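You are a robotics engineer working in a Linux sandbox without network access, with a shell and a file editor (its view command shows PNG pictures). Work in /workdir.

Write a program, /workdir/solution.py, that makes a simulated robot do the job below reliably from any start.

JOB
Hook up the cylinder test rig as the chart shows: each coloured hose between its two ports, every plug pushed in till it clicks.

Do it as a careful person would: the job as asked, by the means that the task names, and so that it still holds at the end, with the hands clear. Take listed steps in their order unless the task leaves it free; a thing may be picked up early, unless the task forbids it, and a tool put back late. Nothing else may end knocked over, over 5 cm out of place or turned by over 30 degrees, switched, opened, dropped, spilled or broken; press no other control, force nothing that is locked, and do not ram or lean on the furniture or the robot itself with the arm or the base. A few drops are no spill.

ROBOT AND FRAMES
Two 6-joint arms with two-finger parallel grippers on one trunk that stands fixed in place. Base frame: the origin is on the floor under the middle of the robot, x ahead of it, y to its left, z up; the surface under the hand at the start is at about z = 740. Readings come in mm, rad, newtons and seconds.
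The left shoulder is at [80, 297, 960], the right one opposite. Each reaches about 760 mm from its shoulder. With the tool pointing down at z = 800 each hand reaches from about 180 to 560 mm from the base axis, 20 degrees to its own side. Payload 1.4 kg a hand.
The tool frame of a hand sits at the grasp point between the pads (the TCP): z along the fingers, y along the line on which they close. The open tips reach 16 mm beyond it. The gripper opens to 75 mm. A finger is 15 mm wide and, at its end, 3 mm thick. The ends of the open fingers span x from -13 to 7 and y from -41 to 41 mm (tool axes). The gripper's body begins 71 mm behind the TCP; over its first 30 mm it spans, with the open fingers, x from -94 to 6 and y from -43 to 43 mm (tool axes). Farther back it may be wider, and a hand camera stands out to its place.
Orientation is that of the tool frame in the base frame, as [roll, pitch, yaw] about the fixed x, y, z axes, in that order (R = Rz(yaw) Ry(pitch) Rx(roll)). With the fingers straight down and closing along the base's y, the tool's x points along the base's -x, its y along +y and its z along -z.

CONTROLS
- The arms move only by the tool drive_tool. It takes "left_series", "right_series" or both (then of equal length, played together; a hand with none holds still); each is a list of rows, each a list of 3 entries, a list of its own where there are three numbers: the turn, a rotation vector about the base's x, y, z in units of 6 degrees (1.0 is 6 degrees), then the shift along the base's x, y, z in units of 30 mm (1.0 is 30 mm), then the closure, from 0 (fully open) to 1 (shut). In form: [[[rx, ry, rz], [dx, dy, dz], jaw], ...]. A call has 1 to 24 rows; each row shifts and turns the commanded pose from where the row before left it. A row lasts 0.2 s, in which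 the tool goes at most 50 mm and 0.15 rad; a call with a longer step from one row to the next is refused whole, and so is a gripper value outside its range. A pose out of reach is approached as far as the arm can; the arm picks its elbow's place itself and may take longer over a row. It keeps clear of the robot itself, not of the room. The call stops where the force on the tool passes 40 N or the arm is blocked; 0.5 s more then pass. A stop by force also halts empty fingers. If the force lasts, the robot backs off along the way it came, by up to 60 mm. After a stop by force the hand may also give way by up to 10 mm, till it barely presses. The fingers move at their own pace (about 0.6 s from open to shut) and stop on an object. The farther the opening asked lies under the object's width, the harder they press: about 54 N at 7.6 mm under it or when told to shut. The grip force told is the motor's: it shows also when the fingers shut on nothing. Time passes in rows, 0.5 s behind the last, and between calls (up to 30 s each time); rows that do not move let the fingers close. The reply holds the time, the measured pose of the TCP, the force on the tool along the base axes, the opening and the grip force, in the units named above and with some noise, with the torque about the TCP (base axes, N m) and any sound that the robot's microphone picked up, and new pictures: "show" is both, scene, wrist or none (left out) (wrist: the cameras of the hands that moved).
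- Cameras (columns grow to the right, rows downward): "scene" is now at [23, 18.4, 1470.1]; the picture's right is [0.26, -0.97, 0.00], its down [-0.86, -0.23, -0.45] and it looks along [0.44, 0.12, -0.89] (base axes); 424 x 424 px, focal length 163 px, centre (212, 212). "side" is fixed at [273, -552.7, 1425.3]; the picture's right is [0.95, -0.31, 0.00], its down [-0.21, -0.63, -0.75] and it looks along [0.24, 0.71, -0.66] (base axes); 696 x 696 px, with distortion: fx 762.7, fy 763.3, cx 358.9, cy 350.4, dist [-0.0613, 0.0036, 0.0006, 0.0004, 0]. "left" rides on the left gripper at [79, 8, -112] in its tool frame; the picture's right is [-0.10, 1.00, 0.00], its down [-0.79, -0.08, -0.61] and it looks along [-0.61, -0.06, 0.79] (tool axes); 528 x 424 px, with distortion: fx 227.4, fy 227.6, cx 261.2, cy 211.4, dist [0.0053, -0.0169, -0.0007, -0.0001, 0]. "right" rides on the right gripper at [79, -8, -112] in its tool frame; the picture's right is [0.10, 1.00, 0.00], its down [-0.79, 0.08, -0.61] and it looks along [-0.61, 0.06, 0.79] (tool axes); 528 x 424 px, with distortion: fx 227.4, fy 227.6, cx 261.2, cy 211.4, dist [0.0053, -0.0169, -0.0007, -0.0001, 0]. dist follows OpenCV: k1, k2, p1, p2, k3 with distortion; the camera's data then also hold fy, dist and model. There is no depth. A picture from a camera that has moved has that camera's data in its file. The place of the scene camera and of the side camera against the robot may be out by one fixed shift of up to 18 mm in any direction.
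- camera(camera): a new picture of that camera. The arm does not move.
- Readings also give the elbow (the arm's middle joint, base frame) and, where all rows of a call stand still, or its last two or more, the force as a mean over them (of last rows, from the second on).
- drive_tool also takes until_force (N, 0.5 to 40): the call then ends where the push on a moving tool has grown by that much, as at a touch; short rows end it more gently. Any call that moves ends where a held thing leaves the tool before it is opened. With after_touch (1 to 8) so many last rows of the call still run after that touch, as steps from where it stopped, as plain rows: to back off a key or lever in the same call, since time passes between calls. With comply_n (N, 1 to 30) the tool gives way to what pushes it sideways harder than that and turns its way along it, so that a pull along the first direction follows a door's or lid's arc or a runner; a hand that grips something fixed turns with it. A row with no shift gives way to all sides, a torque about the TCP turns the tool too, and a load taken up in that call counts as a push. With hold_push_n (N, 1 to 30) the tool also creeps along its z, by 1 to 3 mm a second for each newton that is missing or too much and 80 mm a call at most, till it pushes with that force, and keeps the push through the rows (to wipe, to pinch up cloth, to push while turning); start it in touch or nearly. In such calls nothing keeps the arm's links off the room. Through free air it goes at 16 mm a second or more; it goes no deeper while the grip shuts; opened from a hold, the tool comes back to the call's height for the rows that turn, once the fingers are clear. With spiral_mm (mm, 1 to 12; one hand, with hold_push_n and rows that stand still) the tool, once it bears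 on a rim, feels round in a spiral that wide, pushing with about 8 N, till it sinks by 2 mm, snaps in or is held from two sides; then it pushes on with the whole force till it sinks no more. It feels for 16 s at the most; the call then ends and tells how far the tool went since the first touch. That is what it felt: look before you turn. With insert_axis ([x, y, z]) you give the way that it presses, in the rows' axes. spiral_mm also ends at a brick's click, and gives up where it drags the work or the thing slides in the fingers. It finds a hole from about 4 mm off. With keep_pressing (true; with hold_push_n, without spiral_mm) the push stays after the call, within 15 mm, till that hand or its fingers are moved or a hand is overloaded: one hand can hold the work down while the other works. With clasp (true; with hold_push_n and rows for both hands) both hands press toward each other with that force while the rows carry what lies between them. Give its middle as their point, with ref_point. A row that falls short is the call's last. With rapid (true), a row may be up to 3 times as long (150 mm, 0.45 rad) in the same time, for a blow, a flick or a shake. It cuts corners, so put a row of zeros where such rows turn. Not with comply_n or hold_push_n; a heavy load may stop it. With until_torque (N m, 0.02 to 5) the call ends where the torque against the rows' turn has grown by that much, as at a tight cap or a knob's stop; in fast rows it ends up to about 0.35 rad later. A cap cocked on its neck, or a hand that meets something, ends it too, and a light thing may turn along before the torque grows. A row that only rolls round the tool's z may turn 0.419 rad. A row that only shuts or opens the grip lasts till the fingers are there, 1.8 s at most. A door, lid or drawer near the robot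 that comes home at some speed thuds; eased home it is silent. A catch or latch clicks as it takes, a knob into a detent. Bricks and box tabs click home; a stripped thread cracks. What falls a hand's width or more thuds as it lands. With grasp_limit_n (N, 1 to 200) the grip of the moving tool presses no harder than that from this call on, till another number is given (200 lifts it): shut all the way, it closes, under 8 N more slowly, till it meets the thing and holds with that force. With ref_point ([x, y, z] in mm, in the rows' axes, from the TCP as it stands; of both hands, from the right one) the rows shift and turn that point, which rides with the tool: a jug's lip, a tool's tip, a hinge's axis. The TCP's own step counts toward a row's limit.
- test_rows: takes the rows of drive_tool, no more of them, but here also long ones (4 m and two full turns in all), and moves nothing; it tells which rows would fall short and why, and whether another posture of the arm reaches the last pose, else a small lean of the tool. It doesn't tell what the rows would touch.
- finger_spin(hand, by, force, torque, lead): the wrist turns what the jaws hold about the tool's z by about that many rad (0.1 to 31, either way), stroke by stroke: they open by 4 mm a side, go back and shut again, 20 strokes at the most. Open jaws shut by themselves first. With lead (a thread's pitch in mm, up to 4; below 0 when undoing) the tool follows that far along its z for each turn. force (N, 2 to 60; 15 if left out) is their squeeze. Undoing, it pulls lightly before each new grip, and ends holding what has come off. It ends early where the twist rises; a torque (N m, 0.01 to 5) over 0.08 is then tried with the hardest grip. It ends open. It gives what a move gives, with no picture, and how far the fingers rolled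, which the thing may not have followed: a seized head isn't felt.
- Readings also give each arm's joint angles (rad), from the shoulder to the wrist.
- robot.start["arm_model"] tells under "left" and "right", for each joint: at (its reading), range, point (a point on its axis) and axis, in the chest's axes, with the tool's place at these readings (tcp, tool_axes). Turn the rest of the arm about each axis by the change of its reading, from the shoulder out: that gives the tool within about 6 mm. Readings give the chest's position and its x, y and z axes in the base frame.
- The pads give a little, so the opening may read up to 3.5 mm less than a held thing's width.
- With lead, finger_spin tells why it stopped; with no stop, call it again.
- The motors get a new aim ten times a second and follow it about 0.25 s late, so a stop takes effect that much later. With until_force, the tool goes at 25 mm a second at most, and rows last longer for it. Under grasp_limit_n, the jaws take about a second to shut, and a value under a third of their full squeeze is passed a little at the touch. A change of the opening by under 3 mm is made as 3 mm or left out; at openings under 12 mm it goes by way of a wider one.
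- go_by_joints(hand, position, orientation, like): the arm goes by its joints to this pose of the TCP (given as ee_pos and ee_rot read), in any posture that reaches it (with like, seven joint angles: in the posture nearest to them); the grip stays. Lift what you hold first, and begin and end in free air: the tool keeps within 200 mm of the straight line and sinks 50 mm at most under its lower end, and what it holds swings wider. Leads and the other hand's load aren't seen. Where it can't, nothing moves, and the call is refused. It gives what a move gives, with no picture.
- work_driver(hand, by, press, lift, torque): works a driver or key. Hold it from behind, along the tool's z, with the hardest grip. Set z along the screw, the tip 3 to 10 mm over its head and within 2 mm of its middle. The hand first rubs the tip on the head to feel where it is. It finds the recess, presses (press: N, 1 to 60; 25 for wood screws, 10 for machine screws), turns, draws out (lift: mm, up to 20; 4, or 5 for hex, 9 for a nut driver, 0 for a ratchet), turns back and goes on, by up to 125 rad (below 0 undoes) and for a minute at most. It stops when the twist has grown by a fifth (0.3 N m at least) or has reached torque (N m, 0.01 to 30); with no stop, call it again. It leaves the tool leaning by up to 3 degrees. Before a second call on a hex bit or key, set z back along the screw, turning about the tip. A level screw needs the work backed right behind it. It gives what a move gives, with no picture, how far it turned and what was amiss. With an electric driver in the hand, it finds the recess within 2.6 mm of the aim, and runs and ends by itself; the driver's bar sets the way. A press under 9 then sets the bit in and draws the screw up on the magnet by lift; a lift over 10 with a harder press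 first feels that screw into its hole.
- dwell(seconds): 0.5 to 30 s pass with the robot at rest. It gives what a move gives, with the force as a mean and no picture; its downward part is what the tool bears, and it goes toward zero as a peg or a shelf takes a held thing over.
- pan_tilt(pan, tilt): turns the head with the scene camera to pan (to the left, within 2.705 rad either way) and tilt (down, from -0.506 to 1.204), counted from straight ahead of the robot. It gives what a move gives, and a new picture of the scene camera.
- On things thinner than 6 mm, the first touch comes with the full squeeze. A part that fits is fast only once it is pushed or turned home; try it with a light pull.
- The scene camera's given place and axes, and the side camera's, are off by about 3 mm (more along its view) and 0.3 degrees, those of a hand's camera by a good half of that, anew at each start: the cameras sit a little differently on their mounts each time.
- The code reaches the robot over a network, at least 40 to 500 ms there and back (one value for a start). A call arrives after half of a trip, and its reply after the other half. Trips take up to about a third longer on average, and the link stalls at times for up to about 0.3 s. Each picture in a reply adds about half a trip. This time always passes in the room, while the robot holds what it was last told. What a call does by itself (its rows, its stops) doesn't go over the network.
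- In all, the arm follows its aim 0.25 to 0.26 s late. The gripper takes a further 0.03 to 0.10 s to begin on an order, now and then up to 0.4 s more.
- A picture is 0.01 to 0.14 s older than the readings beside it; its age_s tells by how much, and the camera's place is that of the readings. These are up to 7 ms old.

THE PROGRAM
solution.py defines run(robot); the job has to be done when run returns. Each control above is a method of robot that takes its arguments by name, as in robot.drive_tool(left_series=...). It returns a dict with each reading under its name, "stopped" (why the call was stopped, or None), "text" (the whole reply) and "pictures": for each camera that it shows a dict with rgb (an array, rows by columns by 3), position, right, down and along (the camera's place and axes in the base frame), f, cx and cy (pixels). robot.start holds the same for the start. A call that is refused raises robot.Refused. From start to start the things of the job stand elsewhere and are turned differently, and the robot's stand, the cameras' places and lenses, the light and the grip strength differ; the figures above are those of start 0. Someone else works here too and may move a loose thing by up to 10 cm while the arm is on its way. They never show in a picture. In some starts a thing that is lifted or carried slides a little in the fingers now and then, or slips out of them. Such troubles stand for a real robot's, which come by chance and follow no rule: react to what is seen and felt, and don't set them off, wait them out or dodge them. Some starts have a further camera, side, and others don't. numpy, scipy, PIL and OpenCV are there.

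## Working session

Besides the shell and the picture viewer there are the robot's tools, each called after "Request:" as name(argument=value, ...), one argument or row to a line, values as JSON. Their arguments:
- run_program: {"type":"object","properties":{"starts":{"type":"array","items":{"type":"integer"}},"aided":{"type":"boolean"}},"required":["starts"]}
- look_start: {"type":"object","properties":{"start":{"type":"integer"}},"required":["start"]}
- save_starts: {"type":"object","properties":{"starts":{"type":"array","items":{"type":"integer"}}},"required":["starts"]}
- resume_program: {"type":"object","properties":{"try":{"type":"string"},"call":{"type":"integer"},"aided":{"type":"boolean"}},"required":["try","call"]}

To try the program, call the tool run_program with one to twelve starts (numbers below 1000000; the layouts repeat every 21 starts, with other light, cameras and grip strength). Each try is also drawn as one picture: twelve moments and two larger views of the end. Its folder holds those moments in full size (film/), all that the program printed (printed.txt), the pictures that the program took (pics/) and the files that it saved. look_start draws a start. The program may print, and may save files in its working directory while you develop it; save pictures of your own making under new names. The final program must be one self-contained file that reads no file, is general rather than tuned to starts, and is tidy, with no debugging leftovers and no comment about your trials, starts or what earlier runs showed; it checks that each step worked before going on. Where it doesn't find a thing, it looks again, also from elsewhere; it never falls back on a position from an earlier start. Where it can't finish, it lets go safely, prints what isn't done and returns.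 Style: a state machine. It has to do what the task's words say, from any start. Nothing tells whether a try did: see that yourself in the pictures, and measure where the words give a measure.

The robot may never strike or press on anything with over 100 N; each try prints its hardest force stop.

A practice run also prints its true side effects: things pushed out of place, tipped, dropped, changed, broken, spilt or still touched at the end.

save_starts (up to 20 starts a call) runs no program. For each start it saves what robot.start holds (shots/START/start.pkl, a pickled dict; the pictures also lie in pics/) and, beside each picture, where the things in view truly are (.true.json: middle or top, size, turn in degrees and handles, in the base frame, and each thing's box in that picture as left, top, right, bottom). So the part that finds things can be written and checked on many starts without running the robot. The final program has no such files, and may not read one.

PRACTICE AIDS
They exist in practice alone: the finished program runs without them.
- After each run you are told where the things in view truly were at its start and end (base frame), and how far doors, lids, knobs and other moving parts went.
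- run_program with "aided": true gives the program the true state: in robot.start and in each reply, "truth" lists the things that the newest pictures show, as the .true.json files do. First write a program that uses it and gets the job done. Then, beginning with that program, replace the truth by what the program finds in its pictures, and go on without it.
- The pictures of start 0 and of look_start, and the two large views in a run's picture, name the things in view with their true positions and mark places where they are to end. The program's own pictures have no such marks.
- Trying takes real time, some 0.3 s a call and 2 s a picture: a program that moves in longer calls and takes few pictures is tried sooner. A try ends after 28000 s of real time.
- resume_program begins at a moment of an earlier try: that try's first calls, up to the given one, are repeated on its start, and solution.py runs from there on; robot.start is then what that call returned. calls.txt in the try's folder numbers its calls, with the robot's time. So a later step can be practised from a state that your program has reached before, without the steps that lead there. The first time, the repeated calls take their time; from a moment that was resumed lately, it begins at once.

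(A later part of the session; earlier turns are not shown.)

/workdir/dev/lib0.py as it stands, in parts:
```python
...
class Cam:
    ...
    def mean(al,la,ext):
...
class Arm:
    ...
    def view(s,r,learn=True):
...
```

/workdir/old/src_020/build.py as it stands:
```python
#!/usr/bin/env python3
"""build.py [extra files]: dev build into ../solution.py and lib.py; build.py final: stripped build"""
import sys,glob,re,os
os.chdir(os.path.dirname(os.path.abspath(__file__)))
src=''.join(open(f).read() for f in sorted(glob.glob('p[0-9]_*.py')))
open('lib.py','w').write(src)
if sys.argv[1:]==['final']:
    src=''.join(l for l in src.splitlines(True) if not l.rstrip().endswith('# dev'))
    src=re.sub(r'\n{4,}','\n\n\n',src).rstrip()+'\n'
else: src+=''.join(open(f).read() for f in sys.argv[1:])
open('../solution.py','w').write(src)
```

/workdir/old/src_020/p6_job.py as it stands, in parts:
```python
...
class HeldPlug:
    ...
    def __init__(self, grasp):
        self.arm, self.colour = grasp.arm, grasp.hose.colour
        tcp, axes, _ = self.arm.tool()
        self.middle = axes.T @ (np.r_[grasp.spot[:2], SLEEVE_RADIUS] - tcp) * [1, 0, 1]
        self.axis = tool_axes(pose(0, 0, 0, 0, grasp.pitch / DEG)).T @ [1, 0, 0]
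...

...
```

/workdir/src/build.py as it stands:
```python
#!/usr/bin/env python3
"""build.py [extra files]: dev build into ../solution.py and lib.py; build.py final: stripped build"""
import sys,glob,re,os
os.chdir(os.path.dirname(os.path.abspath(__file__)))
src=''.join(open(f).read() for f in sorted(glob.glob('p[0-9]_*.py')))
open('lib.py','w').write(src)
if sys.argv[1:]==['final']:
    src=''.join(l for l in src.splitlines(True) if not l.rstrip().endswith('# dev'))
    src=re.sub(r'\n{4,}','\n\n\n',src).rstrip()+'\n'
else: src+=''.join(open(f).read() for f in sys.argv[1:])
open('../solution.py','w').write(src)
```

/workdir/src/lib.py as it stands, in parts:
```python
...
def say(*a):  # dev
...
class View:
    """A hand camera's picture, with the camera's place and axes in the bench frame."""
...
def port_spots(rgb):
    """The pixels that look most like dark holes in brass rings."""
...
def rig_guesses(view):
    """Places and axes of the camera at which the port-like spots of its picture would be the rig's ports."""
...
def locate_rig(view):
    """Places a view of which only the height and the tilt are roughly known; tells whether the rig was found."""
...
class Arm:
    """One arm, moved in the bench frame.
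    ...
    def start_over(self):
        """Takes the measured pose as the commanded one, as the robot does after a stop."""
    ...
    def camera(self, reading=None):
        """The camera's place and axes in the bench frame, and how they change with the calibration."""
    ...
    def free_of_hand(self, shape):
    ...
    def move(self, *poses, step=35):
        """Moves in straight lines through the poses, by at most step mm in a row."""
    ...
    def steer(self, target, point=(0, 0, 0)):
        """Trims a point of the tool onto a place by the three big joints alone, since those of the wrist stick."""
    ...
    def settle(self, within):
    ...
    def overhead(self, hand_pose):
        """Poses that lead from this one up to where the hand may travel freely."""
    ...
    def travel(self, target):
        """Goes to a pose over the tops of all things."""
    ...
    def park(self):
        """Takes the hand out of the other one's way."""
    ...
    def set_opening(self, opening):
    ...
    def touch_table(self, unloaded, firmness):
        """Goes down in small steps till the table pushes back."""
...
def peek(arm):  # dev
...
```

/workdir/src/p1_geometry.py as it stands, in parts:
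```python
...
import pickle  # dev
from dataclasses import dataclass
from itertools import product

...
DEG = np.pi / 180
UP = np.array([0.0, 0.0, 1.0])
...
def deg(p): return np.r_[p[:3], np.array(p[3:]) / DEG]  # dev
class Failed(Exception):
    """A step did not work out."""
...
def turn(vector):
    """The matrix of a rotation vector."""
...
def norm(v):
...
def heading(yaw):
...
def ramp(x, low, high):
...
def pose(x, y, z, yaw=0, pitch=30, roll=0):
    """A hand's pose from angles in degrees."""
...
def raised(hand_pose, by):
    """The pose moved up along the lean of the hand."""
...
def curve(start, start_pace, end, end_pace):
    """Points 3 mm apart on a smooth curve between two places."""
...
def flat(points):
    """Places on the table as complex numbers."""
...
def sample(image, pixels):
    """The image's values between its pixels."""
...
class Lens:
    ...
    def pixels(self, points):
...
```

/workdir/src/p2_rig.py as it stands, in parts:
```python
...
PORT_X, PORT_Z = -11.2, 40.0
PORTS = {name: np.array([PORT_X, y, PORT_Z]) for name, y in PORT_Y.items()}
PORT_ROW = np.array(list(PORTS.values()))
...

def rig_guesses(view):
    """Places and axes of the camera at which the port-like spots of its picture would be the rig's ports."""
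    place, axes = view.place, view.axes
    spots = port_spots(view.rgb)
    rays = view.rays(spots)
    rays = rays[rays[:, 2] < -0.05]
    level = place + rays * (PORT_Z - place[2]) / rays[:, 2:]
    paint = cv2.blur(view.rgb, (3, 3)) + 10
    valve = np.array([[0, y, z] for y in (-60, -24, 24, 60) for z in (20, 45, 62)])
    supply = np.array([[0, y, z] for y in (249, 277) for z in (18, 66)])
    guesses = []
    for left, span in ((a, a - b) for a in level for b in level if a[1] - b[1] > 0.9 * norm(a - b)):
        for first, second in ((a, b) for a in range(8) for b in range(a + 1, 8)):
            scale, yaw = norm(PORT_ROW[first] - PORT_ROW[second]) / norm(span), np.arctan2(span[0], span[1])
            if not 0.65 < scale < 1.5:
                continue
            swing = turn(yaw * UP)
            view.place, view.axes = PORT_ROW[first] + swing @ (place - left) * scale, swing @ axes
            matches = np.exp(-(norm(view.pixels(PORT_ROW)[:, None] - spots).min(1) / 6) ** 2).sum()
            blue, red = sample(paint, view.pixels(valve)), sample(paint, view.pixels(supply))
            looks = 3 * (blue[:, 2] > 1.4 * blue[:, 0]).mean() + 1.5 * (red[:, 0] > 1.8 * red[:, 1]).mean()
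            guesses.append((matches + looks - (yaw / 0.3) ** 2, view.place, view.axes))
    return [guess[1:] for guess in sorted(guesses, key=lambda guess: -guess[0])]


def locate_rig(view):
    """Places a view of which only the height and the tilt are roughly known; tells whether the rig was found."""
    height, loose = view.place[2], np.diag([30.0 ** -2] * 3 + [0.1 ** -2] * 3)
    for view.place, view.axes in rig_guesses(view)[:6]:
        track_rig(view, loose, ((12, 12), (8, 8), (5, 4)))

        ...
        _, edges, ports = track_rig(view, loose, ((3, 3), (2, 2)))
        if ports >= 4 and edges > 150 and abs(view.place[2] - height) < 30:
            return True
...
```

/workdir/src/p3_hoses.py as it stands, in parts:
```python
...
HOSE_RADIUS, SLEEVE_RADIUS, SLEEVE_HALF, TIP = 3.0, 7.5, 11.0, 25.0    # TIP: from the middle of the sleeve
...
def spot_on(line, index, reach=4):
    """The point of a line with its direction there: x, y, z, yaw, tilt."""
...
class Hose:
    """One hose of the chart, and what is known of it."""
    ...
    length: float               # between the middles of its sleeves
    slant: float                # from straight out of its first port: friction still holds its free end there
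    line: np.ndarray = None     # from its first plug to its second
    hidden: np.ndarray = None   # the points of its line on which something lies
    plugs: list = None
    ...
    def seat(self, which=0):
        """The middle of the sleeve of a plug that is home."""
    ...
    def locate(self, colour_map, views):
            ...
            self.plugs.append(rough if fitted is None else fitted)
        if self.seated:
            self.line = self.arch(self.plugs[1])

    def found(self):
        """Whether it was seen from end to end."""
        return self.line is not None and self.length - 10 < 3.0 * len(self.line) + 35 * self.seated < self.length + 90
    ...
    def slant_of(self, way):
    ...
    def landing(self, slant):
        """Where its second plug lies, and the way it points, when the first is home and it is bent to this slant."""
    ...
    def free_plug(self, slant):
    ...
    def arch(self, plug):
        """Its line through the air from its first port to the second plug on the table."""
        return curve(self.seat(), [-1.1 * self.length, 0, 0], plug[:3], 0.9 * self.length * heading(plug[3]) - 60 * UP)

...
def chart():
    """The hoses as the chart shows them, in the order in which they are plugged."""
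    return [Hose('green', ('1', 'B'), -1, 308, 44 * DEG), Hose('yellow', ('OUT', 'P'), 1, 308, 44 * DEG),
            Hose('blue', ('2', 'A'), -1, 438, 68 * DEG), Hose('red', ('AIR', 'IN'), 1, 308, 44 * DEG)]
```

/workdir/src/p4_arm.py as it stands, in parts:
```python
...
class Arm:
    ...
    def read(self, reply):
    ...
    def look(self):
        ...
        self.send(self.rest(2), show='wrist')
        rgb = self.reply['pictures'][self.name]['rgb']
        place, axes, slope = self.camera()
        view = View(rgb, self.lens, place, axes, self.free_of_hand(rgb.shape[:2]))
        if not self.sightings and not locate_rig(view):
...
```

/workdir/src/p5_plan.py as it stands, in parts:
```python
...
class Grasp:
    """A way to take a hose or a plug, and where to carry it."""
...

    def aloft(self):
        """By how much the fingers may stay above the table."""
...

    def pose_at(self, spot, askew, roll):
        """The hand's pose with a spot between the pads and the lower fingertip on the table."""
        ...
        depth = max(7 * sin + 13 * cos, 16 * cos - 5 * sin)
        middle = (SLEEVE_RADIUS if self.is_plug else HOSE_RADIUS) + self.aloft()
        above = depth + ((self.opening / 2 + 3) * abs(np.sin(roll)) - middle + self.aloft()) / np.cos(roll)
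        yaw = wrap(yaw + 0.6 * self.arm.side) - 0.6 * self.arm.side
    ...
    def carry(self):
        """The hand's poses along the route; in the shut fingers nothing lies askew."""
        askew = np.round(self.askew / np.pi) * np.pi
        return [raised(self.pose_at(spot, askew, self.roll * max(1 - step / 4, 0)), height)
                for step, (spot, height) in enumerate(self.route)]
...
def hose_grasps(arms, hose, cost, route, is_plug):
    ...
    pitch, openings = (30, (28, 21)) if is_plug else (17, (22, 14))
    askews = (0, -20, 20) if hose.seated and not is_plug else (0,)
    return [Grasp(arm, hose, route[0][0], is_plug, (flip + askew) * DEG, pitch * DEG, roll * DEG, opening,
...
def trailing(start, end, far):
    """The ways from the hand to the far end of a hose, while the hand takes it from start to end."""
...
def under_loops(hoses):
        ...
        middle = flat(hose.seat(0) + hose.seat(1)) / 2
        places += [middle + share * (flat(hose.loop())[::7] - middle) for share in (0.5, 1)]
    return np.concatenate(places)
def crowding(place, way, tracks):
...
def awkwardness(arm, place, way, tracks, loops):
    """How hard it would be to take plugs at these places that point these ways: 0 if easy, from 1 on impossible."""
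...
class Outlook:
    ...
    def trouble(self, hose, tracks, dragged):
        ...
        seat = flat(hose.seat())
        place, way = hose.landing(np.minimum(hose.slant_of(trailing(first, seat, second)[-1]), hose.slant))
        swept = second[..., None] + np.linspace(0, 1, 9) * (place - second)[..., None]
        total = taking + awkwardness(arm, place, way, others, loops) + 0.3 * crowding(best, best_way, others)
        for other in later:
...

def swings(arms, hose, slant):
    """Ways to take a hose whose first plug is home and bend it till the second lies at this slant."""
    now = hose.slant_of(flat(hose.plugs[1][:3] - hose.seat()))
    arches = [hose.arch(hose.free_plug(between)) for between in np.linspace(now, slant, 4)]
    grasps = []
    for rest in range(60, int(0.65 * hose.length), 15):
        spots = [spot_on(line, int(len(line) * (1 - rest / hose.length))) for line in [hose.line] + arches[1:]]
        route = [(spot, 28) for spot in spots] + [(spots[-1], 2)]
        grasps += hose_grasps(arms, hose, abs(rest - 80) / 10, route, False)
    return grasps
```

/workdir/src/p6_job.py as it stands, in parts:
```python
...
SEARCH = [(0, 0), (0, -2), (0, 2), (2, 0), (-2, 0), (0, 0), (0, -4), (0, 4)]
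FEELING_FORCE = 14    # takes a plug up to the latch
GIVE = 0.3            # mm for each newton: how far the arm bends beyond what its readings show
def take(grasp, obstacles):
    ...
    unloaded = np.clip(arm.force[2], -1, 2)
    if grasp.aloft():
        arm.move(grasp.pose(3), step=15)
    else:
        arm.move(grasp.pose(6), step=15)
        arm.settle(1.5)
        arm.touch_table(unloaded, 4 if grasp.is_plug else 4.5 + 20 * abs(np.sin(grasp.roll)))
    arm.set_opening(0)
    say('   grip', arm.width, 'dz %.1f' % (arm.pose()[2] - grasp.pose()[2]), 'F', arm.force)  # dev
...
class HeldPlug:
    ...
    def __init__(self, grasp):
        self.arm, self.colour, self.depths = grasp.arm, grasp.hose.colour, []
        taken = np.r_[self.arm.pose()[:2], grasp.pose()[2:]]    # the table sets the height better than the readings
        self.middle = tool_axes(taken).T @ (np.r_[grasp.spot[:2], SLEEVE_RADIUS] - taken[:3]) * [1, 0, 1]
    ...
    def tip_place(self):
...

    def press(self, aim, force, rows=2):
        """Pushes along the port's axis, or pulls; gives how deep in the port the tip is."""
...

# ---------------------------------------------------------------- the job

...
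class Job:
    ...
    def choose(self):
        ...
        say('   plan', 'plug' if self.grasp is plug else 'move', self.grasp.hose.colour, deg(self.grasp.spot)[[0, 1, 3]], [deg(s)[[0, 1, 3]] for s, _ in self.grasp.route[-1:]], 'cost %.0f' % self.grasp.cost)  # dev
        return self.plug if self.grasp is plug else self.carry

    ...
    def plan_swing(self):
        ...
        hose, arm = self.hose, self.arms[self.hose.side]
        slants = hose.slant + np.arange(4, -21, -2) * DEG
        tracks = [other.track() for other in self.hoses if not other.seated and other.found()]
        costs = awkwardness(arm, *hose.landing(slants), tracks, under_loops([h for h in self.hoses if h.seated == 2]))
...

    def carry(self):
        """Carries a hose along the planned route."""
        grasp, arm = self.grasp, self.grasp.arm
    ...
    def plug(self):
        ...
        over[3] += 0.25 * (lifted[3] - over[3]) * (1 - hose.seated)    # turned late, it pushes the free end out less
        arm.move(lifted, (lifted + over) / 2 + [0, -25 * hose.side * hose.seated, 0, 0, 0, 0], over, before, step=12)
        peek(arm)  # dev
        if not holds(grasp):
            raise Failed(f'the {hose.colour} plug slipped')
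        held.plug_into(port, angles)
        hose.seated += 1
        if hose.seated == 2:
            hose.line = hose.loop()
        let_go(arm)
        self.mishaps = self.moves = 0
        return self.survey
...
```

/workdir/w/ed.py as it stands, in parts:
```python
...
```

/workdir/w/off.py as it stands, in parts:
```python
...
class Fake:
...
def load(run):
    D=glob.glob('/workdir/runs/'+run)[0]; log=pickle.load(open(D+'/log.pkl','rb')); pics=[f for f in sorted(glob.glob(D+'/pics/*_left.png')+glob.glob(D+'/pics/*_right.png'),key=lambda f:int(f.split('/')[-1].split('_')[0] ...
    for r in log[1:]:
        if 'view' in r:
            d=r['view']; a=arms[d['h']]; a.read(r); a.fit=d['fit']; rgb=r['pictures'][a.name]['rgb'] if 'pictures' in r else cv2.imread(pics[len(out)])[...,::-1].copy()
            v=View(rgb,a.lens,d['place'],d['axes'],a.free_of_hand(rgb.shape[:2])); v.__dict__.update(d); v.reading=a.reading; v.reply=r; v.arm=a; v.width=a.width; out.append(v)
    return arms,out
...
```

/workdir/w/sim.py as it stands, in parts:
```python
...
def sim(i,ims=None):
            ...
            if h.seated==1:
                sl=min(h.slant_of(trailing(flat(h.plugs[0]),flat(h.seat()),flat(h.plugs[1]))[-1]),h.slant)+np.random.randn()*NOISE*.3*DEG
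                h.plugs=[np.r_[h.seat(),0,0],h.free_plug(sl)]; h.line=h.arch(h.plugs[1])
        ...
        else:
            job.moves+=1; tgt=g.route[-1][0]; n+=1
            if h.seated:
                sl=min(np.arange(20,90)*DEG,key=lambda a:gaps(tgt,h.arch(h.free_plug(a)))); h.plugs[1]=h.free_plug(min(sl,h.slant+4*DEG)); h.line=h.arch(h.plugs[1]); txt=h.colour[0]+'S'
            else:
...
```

View /workdir/w/v.png

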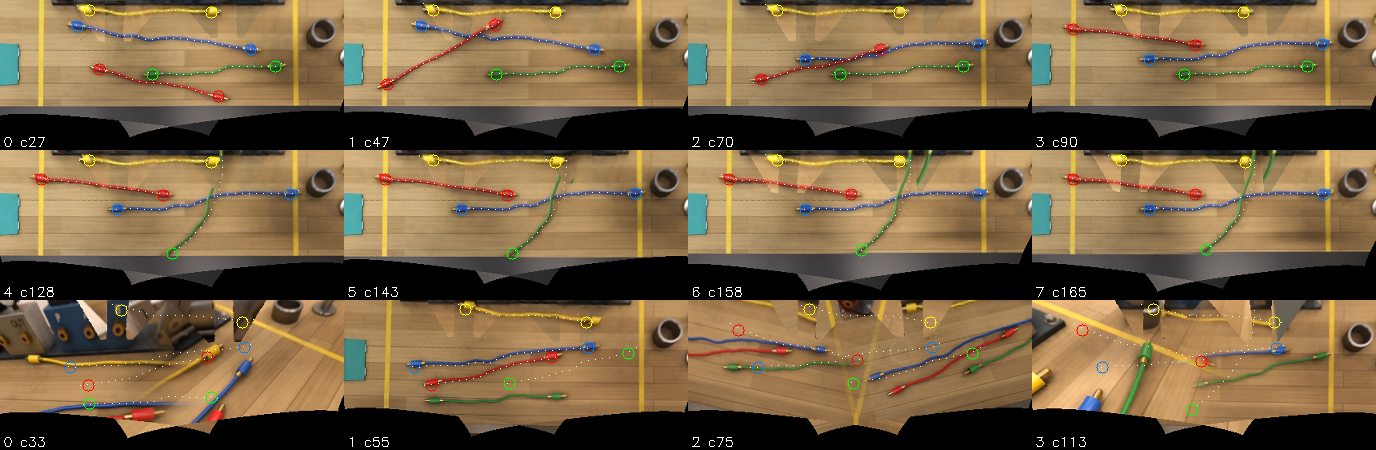

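```bash
cd /workdir/w; python3 - <<'E'
s=open('off.py').read()
s=s.replace("    for r in log[1:]:\n        if 'view' in r:","    k=-1\n    for r in log[1:]:\n        k+='shot' in r or 'view' in r\n        if 'view' in r:").replace("pics[len(out)]","pics[k]")
open('off.py','w').write(s)
from ed import *
sub('p4_arm.py',"        rgb = self.reply['pictures'][self.name]['rgb']\n","        rgb = self.reply['pictures'][self.name]['rgb']\n        self.reply['shot'] = 1  # dev\n")
E
python3 hv.py 021_start7; cp v.png va.png; python3 hv.py 021_start4;  python3 -c "
import cv2,numpy as np
cv2.imwrite('v.png',cv2.resize(np.hstack([cv2.imread('va.png')[:,:720],cv2.imread('v.png')[:,:360]]),None,fx=1.4,fy=1.4))"; grep -n -E 'view #[0-9] ' ../runs/021_start13/out.txt | head -12 | cut -c1-120; grep -n 'move' ../runs/021_start13/out.txt | head -8 | cut -c1-70
```

```text
4:  view #0 left ports 8 edges 424 innov [  4.6 -43.    2.6] [-2.   3.4  1.6]
6:  view #1 left ports 5 edges 286 innov [-0.8 -0.6 -1.2] [ 0.4 -0.2 -0.1]
8:  view #2 left ports 3 edges 134 innov [-1.  -0.1 -0.3] [ 0.  -0.1  0.3]
10:  view #3 left ports 8 edges 299 innov [-0.4  0.  -0.4] [ 0.1 -0.1  0.3]
12:  view #4 left ports 3 edges 156 innov [ 0.4 -0.4  0.8] [0.3 0.2 0.4]
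18:  view #5 right ports 8 edges 410 innov [  5.  -54.1   0.7] [-4.3  0.2  4.1]
20:  view #6 right ports 4 edges 279 innov [ 1.2 -1.2 -2.1] [ 0.5  0.1 -0. ]
22:  view #7 right ports 2 edges 131 innov [ 0.4  0.9 -0.5] [-0.2 -0.1 -0.3]
24:  view #8 right ports 8 edges 291 innov [-1.5  0.3 -0.5] [-0.2 -0.6  0. ]
26:  view #9 right ports 1 edges 149 innov [3.3 3.1 1.4] [-0.7  0.1 -0.1]
2:right move [-190. -520.  200.  -10.   25.    0.] err [-2.9  1.6 -1.3
3:left move [-150.   60.  165.    0.   42.    0.] err [-3.8  0.8 -0.6 
5:left move [-120.  -30.  110.   25.   25.    0.] err [ 2.9  0.2  1.3 
7:left move [-110.  150.   80.   50.   30.    0.] err [-3.  -1.5 -1.2 
9:left move [-90.  60.  80.   0.  33. -15.] err [-1.6  2.1 -1.1  1.  -
11:left move [-130.  120.   80.  -85.   25.    0.] err [ 1.7  0.4 -1.7
13:left move [-177.7  481.6  200.    10.    25.     0. ] err [-2.3 -3.
14:right move [-150.  -60.  165.    0.   42.    0.] err [-0.5 -2.6 -0.
```

View /workdir/w/v.png

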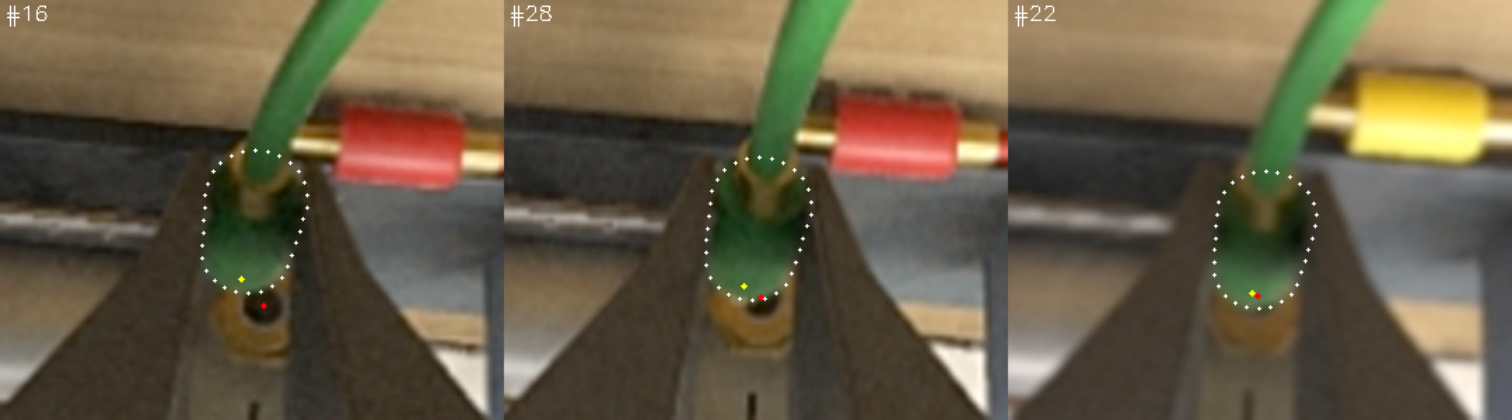

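```bash
cd /workdir/runs/021_start13; sed -n 13,19p out.txt | cut -c1-100; ls pics | head -16 | tr '\n' ' '; cd /workdir/w; python3 ../dev/m.py v.png 4 0.7 - $(ls ../runs/021_start13/pics/*_right.png | sed -n 2,5p)
```

```text
left move [-177.7  481.6  200.    10.    25.     0. ] err [-2.3 -3.6  0.3 -1.4  0.5 -0.4] F [-1.4 -2
right move [-150.  -60.  165.    0.   42.    0.] err [-0.5 -2.6 -0.5  1.2  0.  -0.8] F [-2.  -1.9 -0
right move [-110.    0.  165.    0.   45.    0.] err [1.9 1.9 2.2 0.4 0.5 0.8] F [-1.5 -2.8 -0.6] w 
right move [-130. -130.  165.    0.   38.    0.] err [-0.8 -1.9 -2.5 -1.5  0.2 -1. ] F [ 2.6  1.5 -0
right move [-90.  40. 165.   0.  40.   0.] err [1.3 3.5 2.5 1.3 0.  1.1] F [-2.4 -3.8 -1.1] w 23.8
  view #5 right ports 8 edges 410 innov [  5.  -54.1   0.7] [-4.3  0.2  4.1]
right move [-120.   30.  110.  -25.   25.    0.] err [3.7 0.5 2.5 1.1 0.7 0.7] F [-2.3 -4.6  0.3] w 
000_left.json 000_left.png 000_right.json 000_right.png 000_scene.json 000_scene.png 000_side.json 000_side.png 003_left.json 003_left.png 006_left.json 006_left.png 009_left.json 009_left.png 011_left.json 011_left.png 
```

View /workdir/w/v.png

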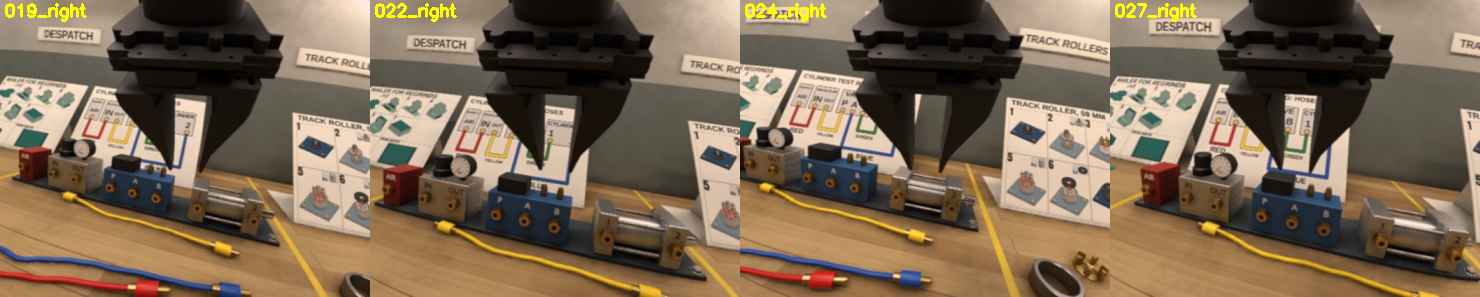

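```bash
cd /workdir/w; cat > lr.py <<'E'
from off import *
D='/workdir/runs/021_start13'; log=pickle.load(open(D+'/log.pkl','rb')); a=Arm(Fake(log[0]),'right')
for n,f in enumerate(sorted(glob.glob(D+'/pics/*_right.png'))[1:5]):
    r=[r for r in log[1:] if r['n']==14+2*n][0]; a.read(r); rgb=cv2.imread(f)[...,::-1].copy(); place,axes,_=a.camera()
    v=View(rgb,a.lens,place,axes,a.free_of_hand(rgb.shape[:2])); sp=port_spots(v.rgb); print(f[-13:],place,len(sp),sp.tolist())
    G=rig_guesses(v); print([np.round(g[0]).tolist() for g in G[:6]])
    v.place,v.axes=place,axes; t0=lib.track_rig
    def tr(*a): o=t0(*a); print('   ',v.place,o[1:]); return o
    lib.track_rig=tr; print(locate_rig(v)); lib.track_rig=t0
E
python3 lr.py 2>&1 | cut -c1-220
```

```text
019_right.png [-283.6  -72.6  195.4] 16 [[165, 106], [246, 125], [305, 139], [339, 147], [442, 151], [494, 166], [195, 56], [492, 200], [499, 186], [423, 167], [504, 169], [372, 155], [419, 133], [455, 175], [226, 67], [
[[-257.0, -138.0, 173.0], [-228.0, -155.0, 171.0], [-254.0, -143.0, 170.0], [-222.0, -152.0, 167.0], [-222.0, -147.0, 167.0], [-216.0, -144.0, 164.0]]
    [-256.7 -133.4  187. ] (np.float64(279.0947220355588), 1)
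    [-252.7 -132.6  196.5] (np.float64(258.68781102408445), 1)
    [-235.4 -138.7  163.3] (np.float64(229.8985080759845), 1)
    [-215.9 -138.9  196.4] (np.float64(216.35669524977146), 1)
    [-257.1 -133.3  186.3] (np.float64(280.10925894574143), 1)
    [-252.7 -132.6  196.5] (np.float64(259.05260871319933), 1)
    [-234.3 -138.5  163.9] (np.float64(231.87276999238796), 1)
    [-215.8 -138.7  196.4] (np.float64(210.85337780259175), 1)
    [-232.4 -138.6  165.1] (np.float64(224.08350918731907), 1)
    [-213.7 -138.9  195.9] (np.float64(204.80544536366887), 1)
    [-226.7 -138.4  165. ] (np.float64(214.05414810959738), 1)
    [-206.  -138.2  196.3] (np.float64(205.23821778802852), 1)
False
022_right.png [-243.    -7.   189.7] 16 [[189, 81], [87, 60], [265, 98], [308, 107], [412, 130], [349, 116], [453, 139], [507, 152], [497, 170], [412, 109], [409, 88], [499, 128], [445, 158], [516, 133], [310, 301], [88,
[[-208.0, -97.0, 173.0], [-203.0, -92.0, 170.0], [-210.0, -95.0, 175.0], [-192.0, -81.0, 162.0], [-196.0, -88.0, 165.0], [-217.0, -98.0, 179.0]]
    [-225.8  -67.4  175.5] (np.float64(266.24381211482086), 4)
    [-219.4  -66.5  188.7] (np.float64(251.26112044054176), 2)
    [-212.2  -69.8  164.4] (np.float64(228.59238719783144), 2)
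    [-198.6  -71.1  184.8] (np.float64(222.20381977049715), 1)
    [-231.5  -78.   157.5] (np.float64(214.2186897449415), 3)
    [-213.8  -71.5  186.7] (np.float64(218.76482833126892), 2)
    [-206.6  -70.4  159.2] (np.float64(233.11671853135033), 2)
    [-188.6  -72.5  183.4] (np.float64(198.04926217297654), 1)
    [-208.9  -70.5  159.5] (np.float64(229.80613047703582), 2)
    [-193.   -71.6  184.1] (np.float64(199.18924657045665), 1)
    [-232.   -80.1  167.6] (np.float64(233.87491365467355), 3)
    [-220.7  -71.   189.1] (np.float64(221.46080648805258), 4)
True
024_right.png [-261.9 -135.3  202.2] 13 [[225, 125], [305, 142], [365, 154], [21, 34], [505, 165], [388, 13], [400, 161], [36, 45], [260, 75], [433, 168], [486, 180], [513, 204], [506, 191]]
[[-226.0, -216.0, 182.0], [-205.0, -200.0, 169.0], [-230.0, -218.0, 185.0], [-222.0, -209.0, 179.0], [-218.0, -207.0, 177.0], [-199.0, -192.0, 166.0]]
    [-240.5 -202.9  183.4] (np.float64(220.49662723168217), 1)
    [-229.9 -199.6  205.7] (np.float64(218.52255610046785), 1)
    [-213.2 -194.4  167.8] (np.float64(165.06689766126723), 1)
    [-192.8 -190.6  197.4] (np.float64(180.75454776456093), 1)
    [-242.3 -207.1  183.8] (np.float64(210.23122879655995), 2)
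    [-249.7 -197.7  203.7] (np.float64(244.00966494413626), 3)
    [-229.  -209.1  170.1] (np.float64(205.88952987311126), 1)
    [-213.5 -205.5  201.9] (np.float64(198.69580642471476), 1)
    [-230.  -209.4  166.7] (np.float64(209.06177935041933), 1)
    [-210.5 -206.2  201.3] (np.float64(191.95451512652835), 1)
    [-209.6 -193.   163.9] (np.float64(156.43400680205076), 1)
    [-188.2 -191.6  195.8] (np.float64(175.60611263508483), 1)
False
027_right.png [-220.7   32.3  202.7] 16 [[139, 75], [222, 93], [268, 103], [31, 54], [312, 113], [379, 128], [422, 138], [479, 152], [472, 170], [377, 108], [31, 78], [467, 128], [400, 110], [416, 159], [488, 134], [484,
[[-201.0, -55.0, 192.0], [-196.0, -51.0, 188.0], [-208.0, -55.0, 197.0], [-201.0, -53.0, 193.0], [-195.0, -55.0, 187.0], [-190.0, -49.0, 184.0]]
    [-216.8  -22.3  202.2] (np.float64(399.1858006833654), 8)
    [-216.1  -22.2  203.2] (np.float64(410.57039961294356), 8)
True
```

```bash
cd /workdir/w; python3 - <<'E'
from ed import *
cut('p2_rig.py','def rig_guesses','def locate_rig','''def rig_guesses(view):
    """Places and axes of the camera at which the port-like spots of its picture would be the rig's ports."""
    height, axes = view.place[2], view.axes
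    spots = port_spots(view.rgb)
    rays = view.rays(spots)
    paint = cv2.blur(view.rgb, (3, 3)) + 10
    valve = np.array([[0, y, z] for y in (-60, -24, 24, 60) for z in (20, 45, 62)])
    supply = np.array([[0, y, z] for y in (249, 277) for z in (18, 66)])
    guesses = []
    for pair, askew in product(combinations(rays[rays[:, 2] < -0.05], 2), np.array([-5, 0, 5]) * DEG):
        across = np.cross(*pair) / norm(np.cross(*pair))
        if abs(across[1]) > 0.2:
            continue
        swing = turn(np.cross([0, -across[1], 0], across)) @ turn(askew * across)
        left, right = sorted((swing @ ray / norm((swing @ ray)[::2]) for ray in pair), key=lambda ray: -ray[1])
        for first, second in combinations(PORT_ROW, 2):
            view.place, view.axes = first - left * (first - second)[1] / (left - right)[1], swing @ axes
            if abs(view.place[2] - height) < 50:
                matches = np.exp(-(norm(view.pixels(PORT_ROW)[:, None] - spots).min(1) / 4) ** 2).sum()
                blue, red = sample(paint, view.pixels(valve)), sample(paint, view.pixels(supply))
                looks = 3 * (blue[:, 2] > 1.4 * blue[:, 0]).mean() + 1.5 * (red[:, 0] > 1.8 * red[:, 1]).mean()
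                guesses.append((matches + looks, view.place, view.axes))
    return [guess[1:] for guess in sorted(guesses, key=lambda guess: -guess[0])]


''')
sub('p1_geometry.py','from itertools import product','from itertools import combinations, product')
E
cd ../src; ./build.py; cd ../w; python3 - <<'E'
from off import *
a=np.array([0.4,0.1,0.9]); a/=norm(a); R=turn(np.cross([0,-a[1],0],a)); print((R@a)*100)
E
python3 lr.py 2>&1 | cut -c1-200 | grep -v png
```

```text
[39.8 20.  89.5]
[[-277.0, -148.0, 187.0], [-299.0, -125.0, 192.0], [-280.0, -146.0, 179.0], [-259.0, -136.0, 170.0], [-261.0, -136.0, 166.0], [-337.0, -106.0, 213.0]]
    [-278.9 -127.7  196.6] (np.float64(340.82084149248954), 4)
    [-278.8 -127.   197.8] (np.float64(378.351792118247), 5)
True
[[-236.0, -63.0, 190.0], [-247.0, -85.0, 204.0], [-239.0, -86.0, 189.0], [-240.0, -86.0, 184.0], [-191.0, 4.0, 160.0], [-245.0, -88.0, 187.0]]
    [-237.8  -61.7  191.1] (np.float64(418.6064883582633), 8)
    [-237.4  -61.8  191.6] (np.float64(395.1407205229822), 8)
True
[[-279.0, -153.0, 195.0], [-323.0, -168.0, 194.0], [-307.0, -194.0, 176.0], [-313.0, -161.0, 189.0], [-290.0, -153.0, 187.0], [-280.0, -159.0, 202.0]]
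    [-270.4 -169.3  187.1] (np.float64(201.66263149809222), 1)
    [-265.  -176.2  194.7] (np.float64(195.7635100870355), 1)
    [-314.2 -187.   193.6] (np.float64(161.3073830571338), 0)
    [-313.7 -186.3  203.5] (np.float64(121.74480030041508), 0)
    [-274.6 -189.9  206.3] (np.float64(170.1486622168924), 0)
    [-275.6 -186.2  211.6] (np.float64(120.2984577586905), 0)
    [-317.5 -180.5  192.2] (np.float64(168.55495728325562), 0)
    [-313.3 -183.3  203.6] (np.float64(120.78027815540841), 0)
    [-225.4 -168.4  239.6] (np.float64(165.76371236683676), 1)
    [-247.4 -173.9  210. ] (np.float64(116.59664880007116), 1)
    [-258.8 -182.   202.3] (np.float64(272.4522249863252), 3)
    [-256.  -190.1  206.3] (np.float64(323.52307221800163), 4)
True
[[-212.0, -25.0, 199.0], [-223.0, -44.0, 211.0], [-227.0, -42.0, 218.0], [-223.0, -45.0, 205.0], [-217.0, -44.0, 210.0], [-227.0, -50.0, 208.0]]
    [-216.9  -22.1  202.2] (np.float64(412.4258844154208), 8)
    [-216.1  -22.2  203.2] (np.float64(409.94615367046293), 8)
True
```

```bash
cd /workdir/w; python3 - <<'E'
from ed import *
sub('p2_rig.py',"np.cross([0, -across[1], 0], across)","np.cross([0, across[1], 0], across)")
sub('p2_rig.py',"    for view.place, view.axes in rig_guesses(view)[:6]:","    fits = [(0, view.place, view.axes)]\n    for view.place, view.axes in rig_guesses(view)[:5]:")
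cut('p2_rig.py',"        if ports >= 4 and edges > 150",None,'''        if ports >= 4 and abs(view.place[2] - height) < 30:
            fits.append((edges + 25 * ports, view.place, view.axes))
    score, view.place, view.axes = max(fits, key=lambda fit: fit[0])
    say('   rig', [int(fit[0]) for fit in fits])  # dev
    return score > 380
''')
E
cd ../src; ./build.py; cd ../w; cat > lr.py <<'E'
from off import *
import time
lib.say=lambda *a:print(*a,end=' ')
for D in sorted(glob.glob('/workdir/runs/01[567]*')+glob.glob('/workdir/runs/02[01]*')):
  log=pickle.load(open(D+'/log.pkl','rb'))
  for h in ('left','right'):
    a=Arm(Fake(log[0]),h); r=[r for r in log[1:] if 'view' in r and r['view']['h']==h][0]; a.read(r)
    fs=sorted(glob.glob(D+'/pics/*_%s.png'%h)); f=fs[4 if '021_start13' in D and h=='right' else 1]
    rgb=r['pictures'][h]['rgb'] if 'pictures' in r else cv2.imread(f)[...,::-1].copy(); place,axes,_=a.camera()
    v=View(rgb,a.lens,place,axes,a.free_of_hand(rgb.shape[:2])); t=time.time(); print(D[-11:],h,end=''); print(locate_rig(v),v.place-r['view']['place'],'%.1fs'%(time.time()-t))
E
OMP_NUM_THREADS=1 python3 lr.py 2>&1 | cut -c1-120
```

```text
/015_start0 left   rig [0, 547, 546, 546, 546, 547] True [ 0. -0.  0.] 0.9s
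/015_start0 right   rig [0] False [-6.9 95.  -0.5] 0.8s
/015_start2 left   rig [0] False [-39.9 200.    2.1] 0.5s
/015_start2 right   rig [0, 429, 429, 430, 429, 429] True [-0.5  0.3 -0.2] 0.7s
016_start10 left   rig [0, 545, 545, 546, 547, 546] True [0.1 0.  0.1] 0.8s
016_start10 right   rig [0, 603, 603, 603, 603, 603] True [0.  0.  0.1] 0.9s
016_start16 left   rig [0, 566, 566, 565, 565, 564] True [ 0.  -0.   0.1] 0.9s
016_start16 right   rig [0, 601, 601, 600, 600, 601] True [-0. -0. -0.] 1.0s
016_start17 left   rig [0, 574, 574, 574, 574, 574] True [ 0.1 -0.   0.1] 0.9s
016_start17 right   rig [0, 487, 487, 487, 487, 487] True [-0.  -0.  -0.1] 0.8s
/016_start2 left   rig [0, 517, 520, 517, 518, 518] True [ 0. -0.  0.] 0.7s
/016_start2 right   rig [0, 502, 502, 502, 503, 502] True [-0.  0.  0.] 0.9s
/016_start3 left   rig [0, 514, 514, 514, 514, 514] True [-0.  0. -0.] 0.7s
/016_start3 right   rig [0, 617, 617, 617, 617, 618] True [0.1 0.  0.2] 0.9s
/016_start4 left   rig [0, 619, 619, 619, 619, 619] True [-0. -0. -0.] 1.1s
/016_start4 right   rig [0, 478, 478, 478, 478, 478] True [-0.  0. -0.] 0.8s
/016_start5 left   rig [0, 555, 556, 555, 555, 556] True [-0.  0. -0.] 1.0s
/016_start5 right   rig [0, 593, 593, 594, 593, 593] True [ 0. -0.  0.] 0.9s
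/016_start7 left   rig [0, 575, 575, 575, 575, 575] True [-0. -0. -0.] 1.0s
/016_start7 right   rig [0, 399, 399, 399, 399, 399] True [ 0. -0.  0.] 0.8s
/016_start8 left   rig [0, 597, 597, 597, 597, 597] True [-0. -0. -0.] 1.0s
/016_start8 right   rig [0, 514, 515, 514, 514, 514] True [-0. -0. -0.] 0.8s
/016_start9 left   rig [0, 619, 620, 620, 620, 621] True [0. 0. 0.] 1.0s
/016_start9 right   rig [0, 555, 555, 555, 555, 555] True [0.  0.  0.1] 1.0s
/017_start7 left   rig [0, 583, 583, 583, 583, 583] True [-0. -0. -0.] 1.0s
/017_start7 right   rig [0, 553, 553, 553, 553, 553] True [-9.7  3.5  3.7] 1.0s
/020_start7 left   rig [0, 580, 580, 580, 580, 579] True [ 0.  -0.   0.1] 0.9s
/020_start7 right   rig [0, 562, 562, 562, 561, 561] True [-8.6  3.   4.1] 1.0s
021_start13 left   rig [0, 624, 624, 624, 624, 625] True [ 0.1 -0.   0.1] 0.9s
021_start13 right   rig [0, 610, 610, 609, 609, 610] True [0. 0. 0.] 1.0s
/021_start4 left   rig [0, 627, 627, 627, 627, 627] True [0. 0. 0.] 1.0s
/021_start4 right   rig [0, 487, 487, 487, 487, 487] True [0. 0. 0.] 0.9s
/021_start7 left   rig [0, 579, 579, 579, 579, 579] True [ 0.  -0.   0.1] 1.0s
/021_start7 right   rig [0, 576, 575, 575, 576, 575] True [-3.6  1.9  1.8] 1.0s
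```

```bash
cd /workdir/w; python3 - <<'E'
from ed import *
sub('p2_rig.py',"rig_guesses(view)[:5]","rig_guesses(view)[:4]")
f='p3_hoses.py'
sub(f,"    slant: float                # from straight out of its first port: friction still holds its free end there\n",
"    slant: float                # from straight out of its first port: friction still holds its free end there\n    sliding_slant: float        # the same while that end slides, as it does when the first plug is put in\n")
sub(f,"308, 44 * DEG), Hose('yellow', ('OUT', 'P'), 1, 308, 44 * DEG),","308, 47 * DEG, 34 * DEG),\n            Hose('yellow', ('OUT', 'P'), 1, 308, 47 * DEG, 34 * DEG),")
sub(f,"438, 68 * DEG), Hose('red', ('AIR', 'IN'), 1, 308, 44 * DEG)]","438, 70 * DEG, 66 * DEG),\n            Hose('red', ('AIR', 'IN'), 1, 308, 47 * DEG, 34 * DEG)]")
sub(f,'''        if self.seated:
            self.line = self.arch(self.plugs[1])''','''        if self.seated:
            expected = self.free_plug(self.slant_of(flat(self.plugs[1][:3] - self.seat())))
            if norm(expected[:3] - self.plugs[1][:3]) > 17:    # the robot's platform hides that end
                self.plugs[1] = expected
            self.line = self.arch(self.plugs[1])''')
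sub(f,"return curve(self.seat(), [-1.1 * self.length, 0, 0], plug[:3], 0.9 * self.length * heading(plug[3]) - 60 * UP)","return curve(self.seat(), [-1.1 * self.length, 0, -20], plug[:3], 0.9 * self.length * heading(plug[3]) - 20 * UP)")
f='p5_plan.py'
cut(f,"    def aloft(self)","    def pose_at","")
sub(f,"(SLEEVE_RADIUS if self.is_plug else HOSE_RADIUS) + self.aloft()","SLEEVE_RADIUS if self.is_plug else HOSE_RADIUS")
sub(f," - middle + self.aloft())"," - middle)")
cut(f,"    askews = (0, -20","\n\n# -----","""    return [Grasp(arm, hose, route[0][0], is_plug, flip * DEG, pitch * DEG, roll * DEG, opening,
                  cost + 0.7 * abs(roll) + 0.5 * (openings[0] - opening) + 2 * (arm.side != hose.side), route)
            for arm, flip, roll, opening in product(arms, (0, 180), (0, -7, 7, -14, 14, -20, 20), openings)]
""")
sub(f,'''        place, way = hose.landing(np.minimum(hose.slant_of(trailing(first, seat, second)[-1]), hose.slant))''',
'''        place, way = hose.landing(np.minimum(hose.slant_of(trailing(first, seat, second)[-1]), hose.sliding_slant))''')
sub(f,'''        total = taking + awkwardness(arm, place, way, others, loops) + 0.3 * crowding(best, best_way, others)''',
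'''        total = taking + np.minimum(awkwardness(arm, place, way, others, loops),
                                    0.5 + awkwardness(arm, best, best_way, others, loops))''')
cut(f,"def swings(",None,'''def swings(arms, hose, slant):
    """Ways to push a hose whose first plug is home aside with shut fingers, till the second lies at this slant."""
    sense = np.sign(slant - hose.slant_of(flat(hose.plugs[1][:3] - hose.seat())))
    bent, pushes = hose.arch(hose.free_plug(slant)), []
    for share, height in product(np.arange(0.45, 0.81, 0.05), (5, 11)):
        start, end = (spot_on(line, int(share * len(line))) for line in (hose.line, bent))
        aside, onward = (np.r_[heading(spot[3] + sense * hose.side * np.pi / 2), 0, 0] for spot in (start, end))
        lag = 0.2 * (0.92 - share) * hose.length * (slant + sense * hose.slant)    # of the free end behind the fingers
        route = [(spot, height) for spot in (*np.linspace(start - 26 * aside, end + (lag - 7) * onward, 4), end - 14 * onward)]
        cost = 40 * abs(share - 0.7) + (height - 5) * 8 * ramp(share, 0.5, 0.8)
        pushes += [Grasp(arm, hose, route[0][0], False, (flip + askew) * DEG, 17 * DEG, 0, 0, cost + 0.2 * abs(askew), route)
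                   for arm, flip, askew in product(arms, (0, 180), (0, -25, 25))]
    return pushes
''')
sub(f,'''        """The hand's poses along the route; in the shut fingers nothing lies askew."""
        askew = np.round(self.askew / np.pi) * np.pi
        return [raised(self.pose_at(spot, askew, self.roll''','''        """The hand's poses along the route."""
        return [raised(self.pose_at(spot, self.askew, self.roll''')
f='p6_job.py'
cut(f,"    if grasp.aloft():","    arm.set_opening(0)",'''    arm.move(grasp.pose(6), step=15)
    arm.settle(1.5)
    arm.touch_table(unloaded, 4 if grasp.is_plug else 4.5 + 20 * abs(np.sin(grasp.roll)))
''')
sub(f,"self.arm, self.colour, self.depths = grasp.arm, grasp.hose.colour, []\n","self.arm, self.colour = grasp.arm, grasp.hose.colour\n        self.depths, self.snapped, self.relief = [], False, np.zeros(3)\n")
cut(f,"    def press(self, aim","# ---------------------------------------------------------------- the job",'''    def depth(self):
        return self.tip_place()[0] - PORT_X + GIVE * self.arm.force[0]

    def press(self, aim, force, rows=2):
        """Pushes along the port's axis, or pulls, and gives way to what the port presses sideways."""
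        arm = self.arm
        self.relief = (self.relief + 0.5 * arm.force * [0, 1, 1]) * (force > FORCES[0])
        hand = self.hand_for(np.r_[PORT_X + self.depth() + np.sign(force), aim[1:]], arm.goal[3:])
        try:
            arm.press(hand, self.tip_place(), self.relief + [force, 0, 0], rows)
        finally:
            self.snapped |= 'snap' in arm.reply['text']
            say('   press', force, 'depth %.1f' % self.depth(), 'tip', self.tip_place() - aim, deg(arm.pose())[3:], 'F', arm.force, 'rel', self.relief[1:], *[l for l in arm.reply['text'].split('\\n') if 'heard' in l])  # dev

    def enter(self, aim, angles):
        """Leads the tip into the hole along the line of sight, so that a misjudged distance does no harm."""
        arm = self.arm
        arm.move(self.hand_for(aim - [11, 0, -2], angles), step=10)
        sight = self.sight()
        for depth in (-7, -4.5, -2, 0, 2, 4):
            arm.steer(aim + depth * sight, self.tip)
            if depth > -4 and self.tip_place()[0] < aim[0] + depth - 1.3:
                break
        arm.start_over()
        say('   aim', 'tip', self.tip_place() - aim, sight)  # dev

    def push_home(self, aim):
        """Pushes harder and harder till it snaps, unless the tip stands no deeper than at an earlier miss."""
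        with suppress(Failed):
            for force in FORCES:
                self.press(aim, force)
                if force == FEELING_FORCE:
                    self.depths.append(self.depth())
                if self.snapped or force == FEELING_FORCE and self.depths[-1] < min(self.depths[:-1], default=-99) + 3.5:
                    break
        self.press(aim, 0, 5)

    def is_fast(self, aim):
        """Tries a plug that has snapped with a light pull."""
        home = self.depth()
        self.press(aim, -4, 3)
        pulled = self.depth()
        self.press(aim, 0)
        return pulled > home - 4

    def plug_into(self, port, angles):
        for y, z in SEARCH:
            say('   try', port, y, z)  # dev
            aim, self.snapped = PORTS[port] + [0, y, z], False
            self.enter(aim, angles)
            self.push_home(aim)
            if self.snapped and self.is_fast(aim):
                return
        raise Failed(f'the {self.colour} plug does not go into port {port}')


''')
sub(f,"FEELING_FORCE = 14    # takes a plug up to the latch","FORCES = (5, 10, 15, 19, 22, 25, 28, 30)\nFEELING_FORCE = 15    # takes a plug up to the latch")
sub('p1_geometry.py',"from dataclasses","from contextlib import suppress\nfrom dataclasses")
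sub(f,'''        arm.move(lifted, (lifted + over) / 2 + [0, -25 * hose.side * hose.seated, 0, 0, 0, 0], over, before, step=12)
''','''        way = [raised(arm.goal, 3), lifted, (lifted + over) / 2 + [0, -25 * hose.side * hose.seated, 0, 0, 0, 0], over, before]
        arm.move(*way, step=12)
''')
sub(f,'''        held.plug_into(port, angles)
''','''        try:
            held.plug_into(port, angles)
        except Failed:
            arm.move(*way[::-1], step=15)
            raise
''')
sub(f,'''        return self.plug if self.grasp is plug else self.carry''','''        return self.plug if self.grasp is plug else self.swing if self.grasp.hose.seated else self.drag''')
sub(f,'''    def carry(self):
        """Carries a hose along the planned route."""''','''    def swing(self):
        """Pushes the half plugged hose aside."""
        grasp, arm = self.grasp, self.grasp.arm
        self.arms[-arm.side].park()
        self.moves += 1
        start, *way = grasp.carry()
        arm.opening = grasp.opening
        arm.travel(raised(start, 20))
        arm.settle(2.0)
        arm.move(start, *way, step=10)
        peek(arm)  # dev
        arm.move(*arm.overhead(arm.goal), step=25)
        return self.survey

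    def drag(self):
        """Drags a loose hose along the planned route."""''')
sub(f,"        slants = hose.slant + np.arange(4, -21, -2) * DEG\n","        slants = hose.slant + np.arange(2, -21, -2) * DEG\n        slants = slants[np.abs(slants - hose.slant_of(flat(hose.plugs[1][:3] - hose.seat()))) > 4 * DEG]\n")
s=open('sim.py').read()
s=s.replace("flat(h.plugs[1]))[-1]),h.slant)","flat(h.plugs[1]))[-1]),h.sliding_slant)").replace("tgt=g.route[-1][0]; n+=1","tgt=g.route[-1][0]; n+=1\n            if h.seated: tgt=tgt[:3]+14*(g.route[-2][0]-tgt)[:3]/norm((g.route[-2][0]-tgt)[:3])").replace("h.slant+4*DEG)","h.slant)")
open('sim.py','w').write(s)
E
cd ../src; ./build.py; cd ../w; export OMP_NUM_THREADS=1; (python3 sim.py 0 1 2 3 4 5 6 7 8 9 > a.txt 2>&1 &) ; timeout 570 python3 sim.py 10 11 12 13 14 15 16 17 18 19 20 > b.txt 2>&1; sleep 5; cat a.txt b.txt
```

```text
0 (490, 96) 3  g1/52 y1/0 G1 G2 Y1 Y2 b2/157_r B1 B2 R1 R2r-7 13s
1 (540, 46) 5  g2/0 y2/97 G1 G2 b1/0_r Y1 Y2 B1 bS:12 B2 r1/52 R1 R2 16s
2 (540, -4) 4  G1 G2 r1/154 Y1r-7:14 Y2 b1/73r-7 r1/0 B1 bS B2:19 R1 R2 11s
3 (490, -104) 5  r1/52 G1 G2 y1/0_r y1/154_r y1/0 Y1 Y2 b2/0r-20 B1 B2 R1r7 R2 22s
4 (440, 46) 6  r2/0r-14 b1/52 G1:15 gS G2 b2/52 Y1r-21:33 yS:14 Y2 B1 B2 R1 rS:9 R2 14s
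5 (540, -54) 4  g2/52 r1/0 G1 G2 y2/127 Y1 Y2 b2/0 B1 B2 R1 R2 15s
6 (490, -4) 3  g1/52 G1 G2 Y1 Y2 b2/73 b1/0 B1 B2r-7 R1 R2 15s
7 (490, -4) 4  g1/0 G1 G2 y2/52 Y1r-7 Y2 b2/0 B1 B2 r1/0r20 R1 R2 14s
8 (440, 46) 8  g2/154r-20 r2/97_gr-7 G1 gS G2 Y1r-21:10 yS Y2 b2/97 b1/0_r b2/0r-14 B1 B2r-7 R1 rS:9 R2 21s
9 (540, -4) 3  r2/52 G1r-7:18 G2 Y1 Y2 r2/0 B1r14:15 bS B2 R1 R2 10s
45
10 (540, -104) 3  b2/73 y2/0 G1:15 G2 Y1r-7:11 Y2 b2/0 B1 B2 R1 R2 15s
11 (490, -4) 6  g1/0 g2/0 r1/52r-7 G1 G2 Y1 Y2 b2/52_r b1/0_rr-7 b2/0 B1 B2 R1 R2 25s
12 (490, -4) 4  b1/0 r2/97_g y2/0 G1 G2 Y1 Y2 b2/0 B1 B2r-7 R1 R2 15s
13 (490, 46) 8  g1/0 r1/0 G1 G2 y2/0 r2/52_y b2/0_y b1/0_y b2/0_y b1/0_y Y1_b Y2 B1r7 B2 R1 R2 20s
14 (490, 96) 3  r2/52 G1:15 G2 Y1 Y2 r2/0 B1r21:18 bS B2 R1 R2r-7 13s
15 (540, -104) 3  y2/52 r1/0 G1 G2 Y1:15 Y2 b2/157_r B1 B2 R1r-7 R2 14s
16 (540, -54) 3  g1/0 G1 G2 b2/73_r y2/127 Y1 Y2 B1 B2 R1 R2 12s
17 (540, 96) 4  g1/0 b2/0 G1 G2 y2/73 Y1 Y2 b2/52 B1r7 B2 R1 R2 15s
18 (540, 96) 6  g1/0 r1/127 y1/73 G1 G2 y2/127 Y1 Y2 b2/0r-20 b2/157 B1 B2 R1 R2 23s
19 (490, -54) 4  r1/0 G1 G2 y1/127r7 y2/52 Y1 Y2 B1r21:30 bS B2 R1 R2 19s
20 (440, -54) 8  g2/97 r1/52r-7 G1 gS:14 G2 y1/154 Y1 yS:9 Y2 b2/0 b1/52 B1 B2r-7 R1 rS R2 19s
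52
```

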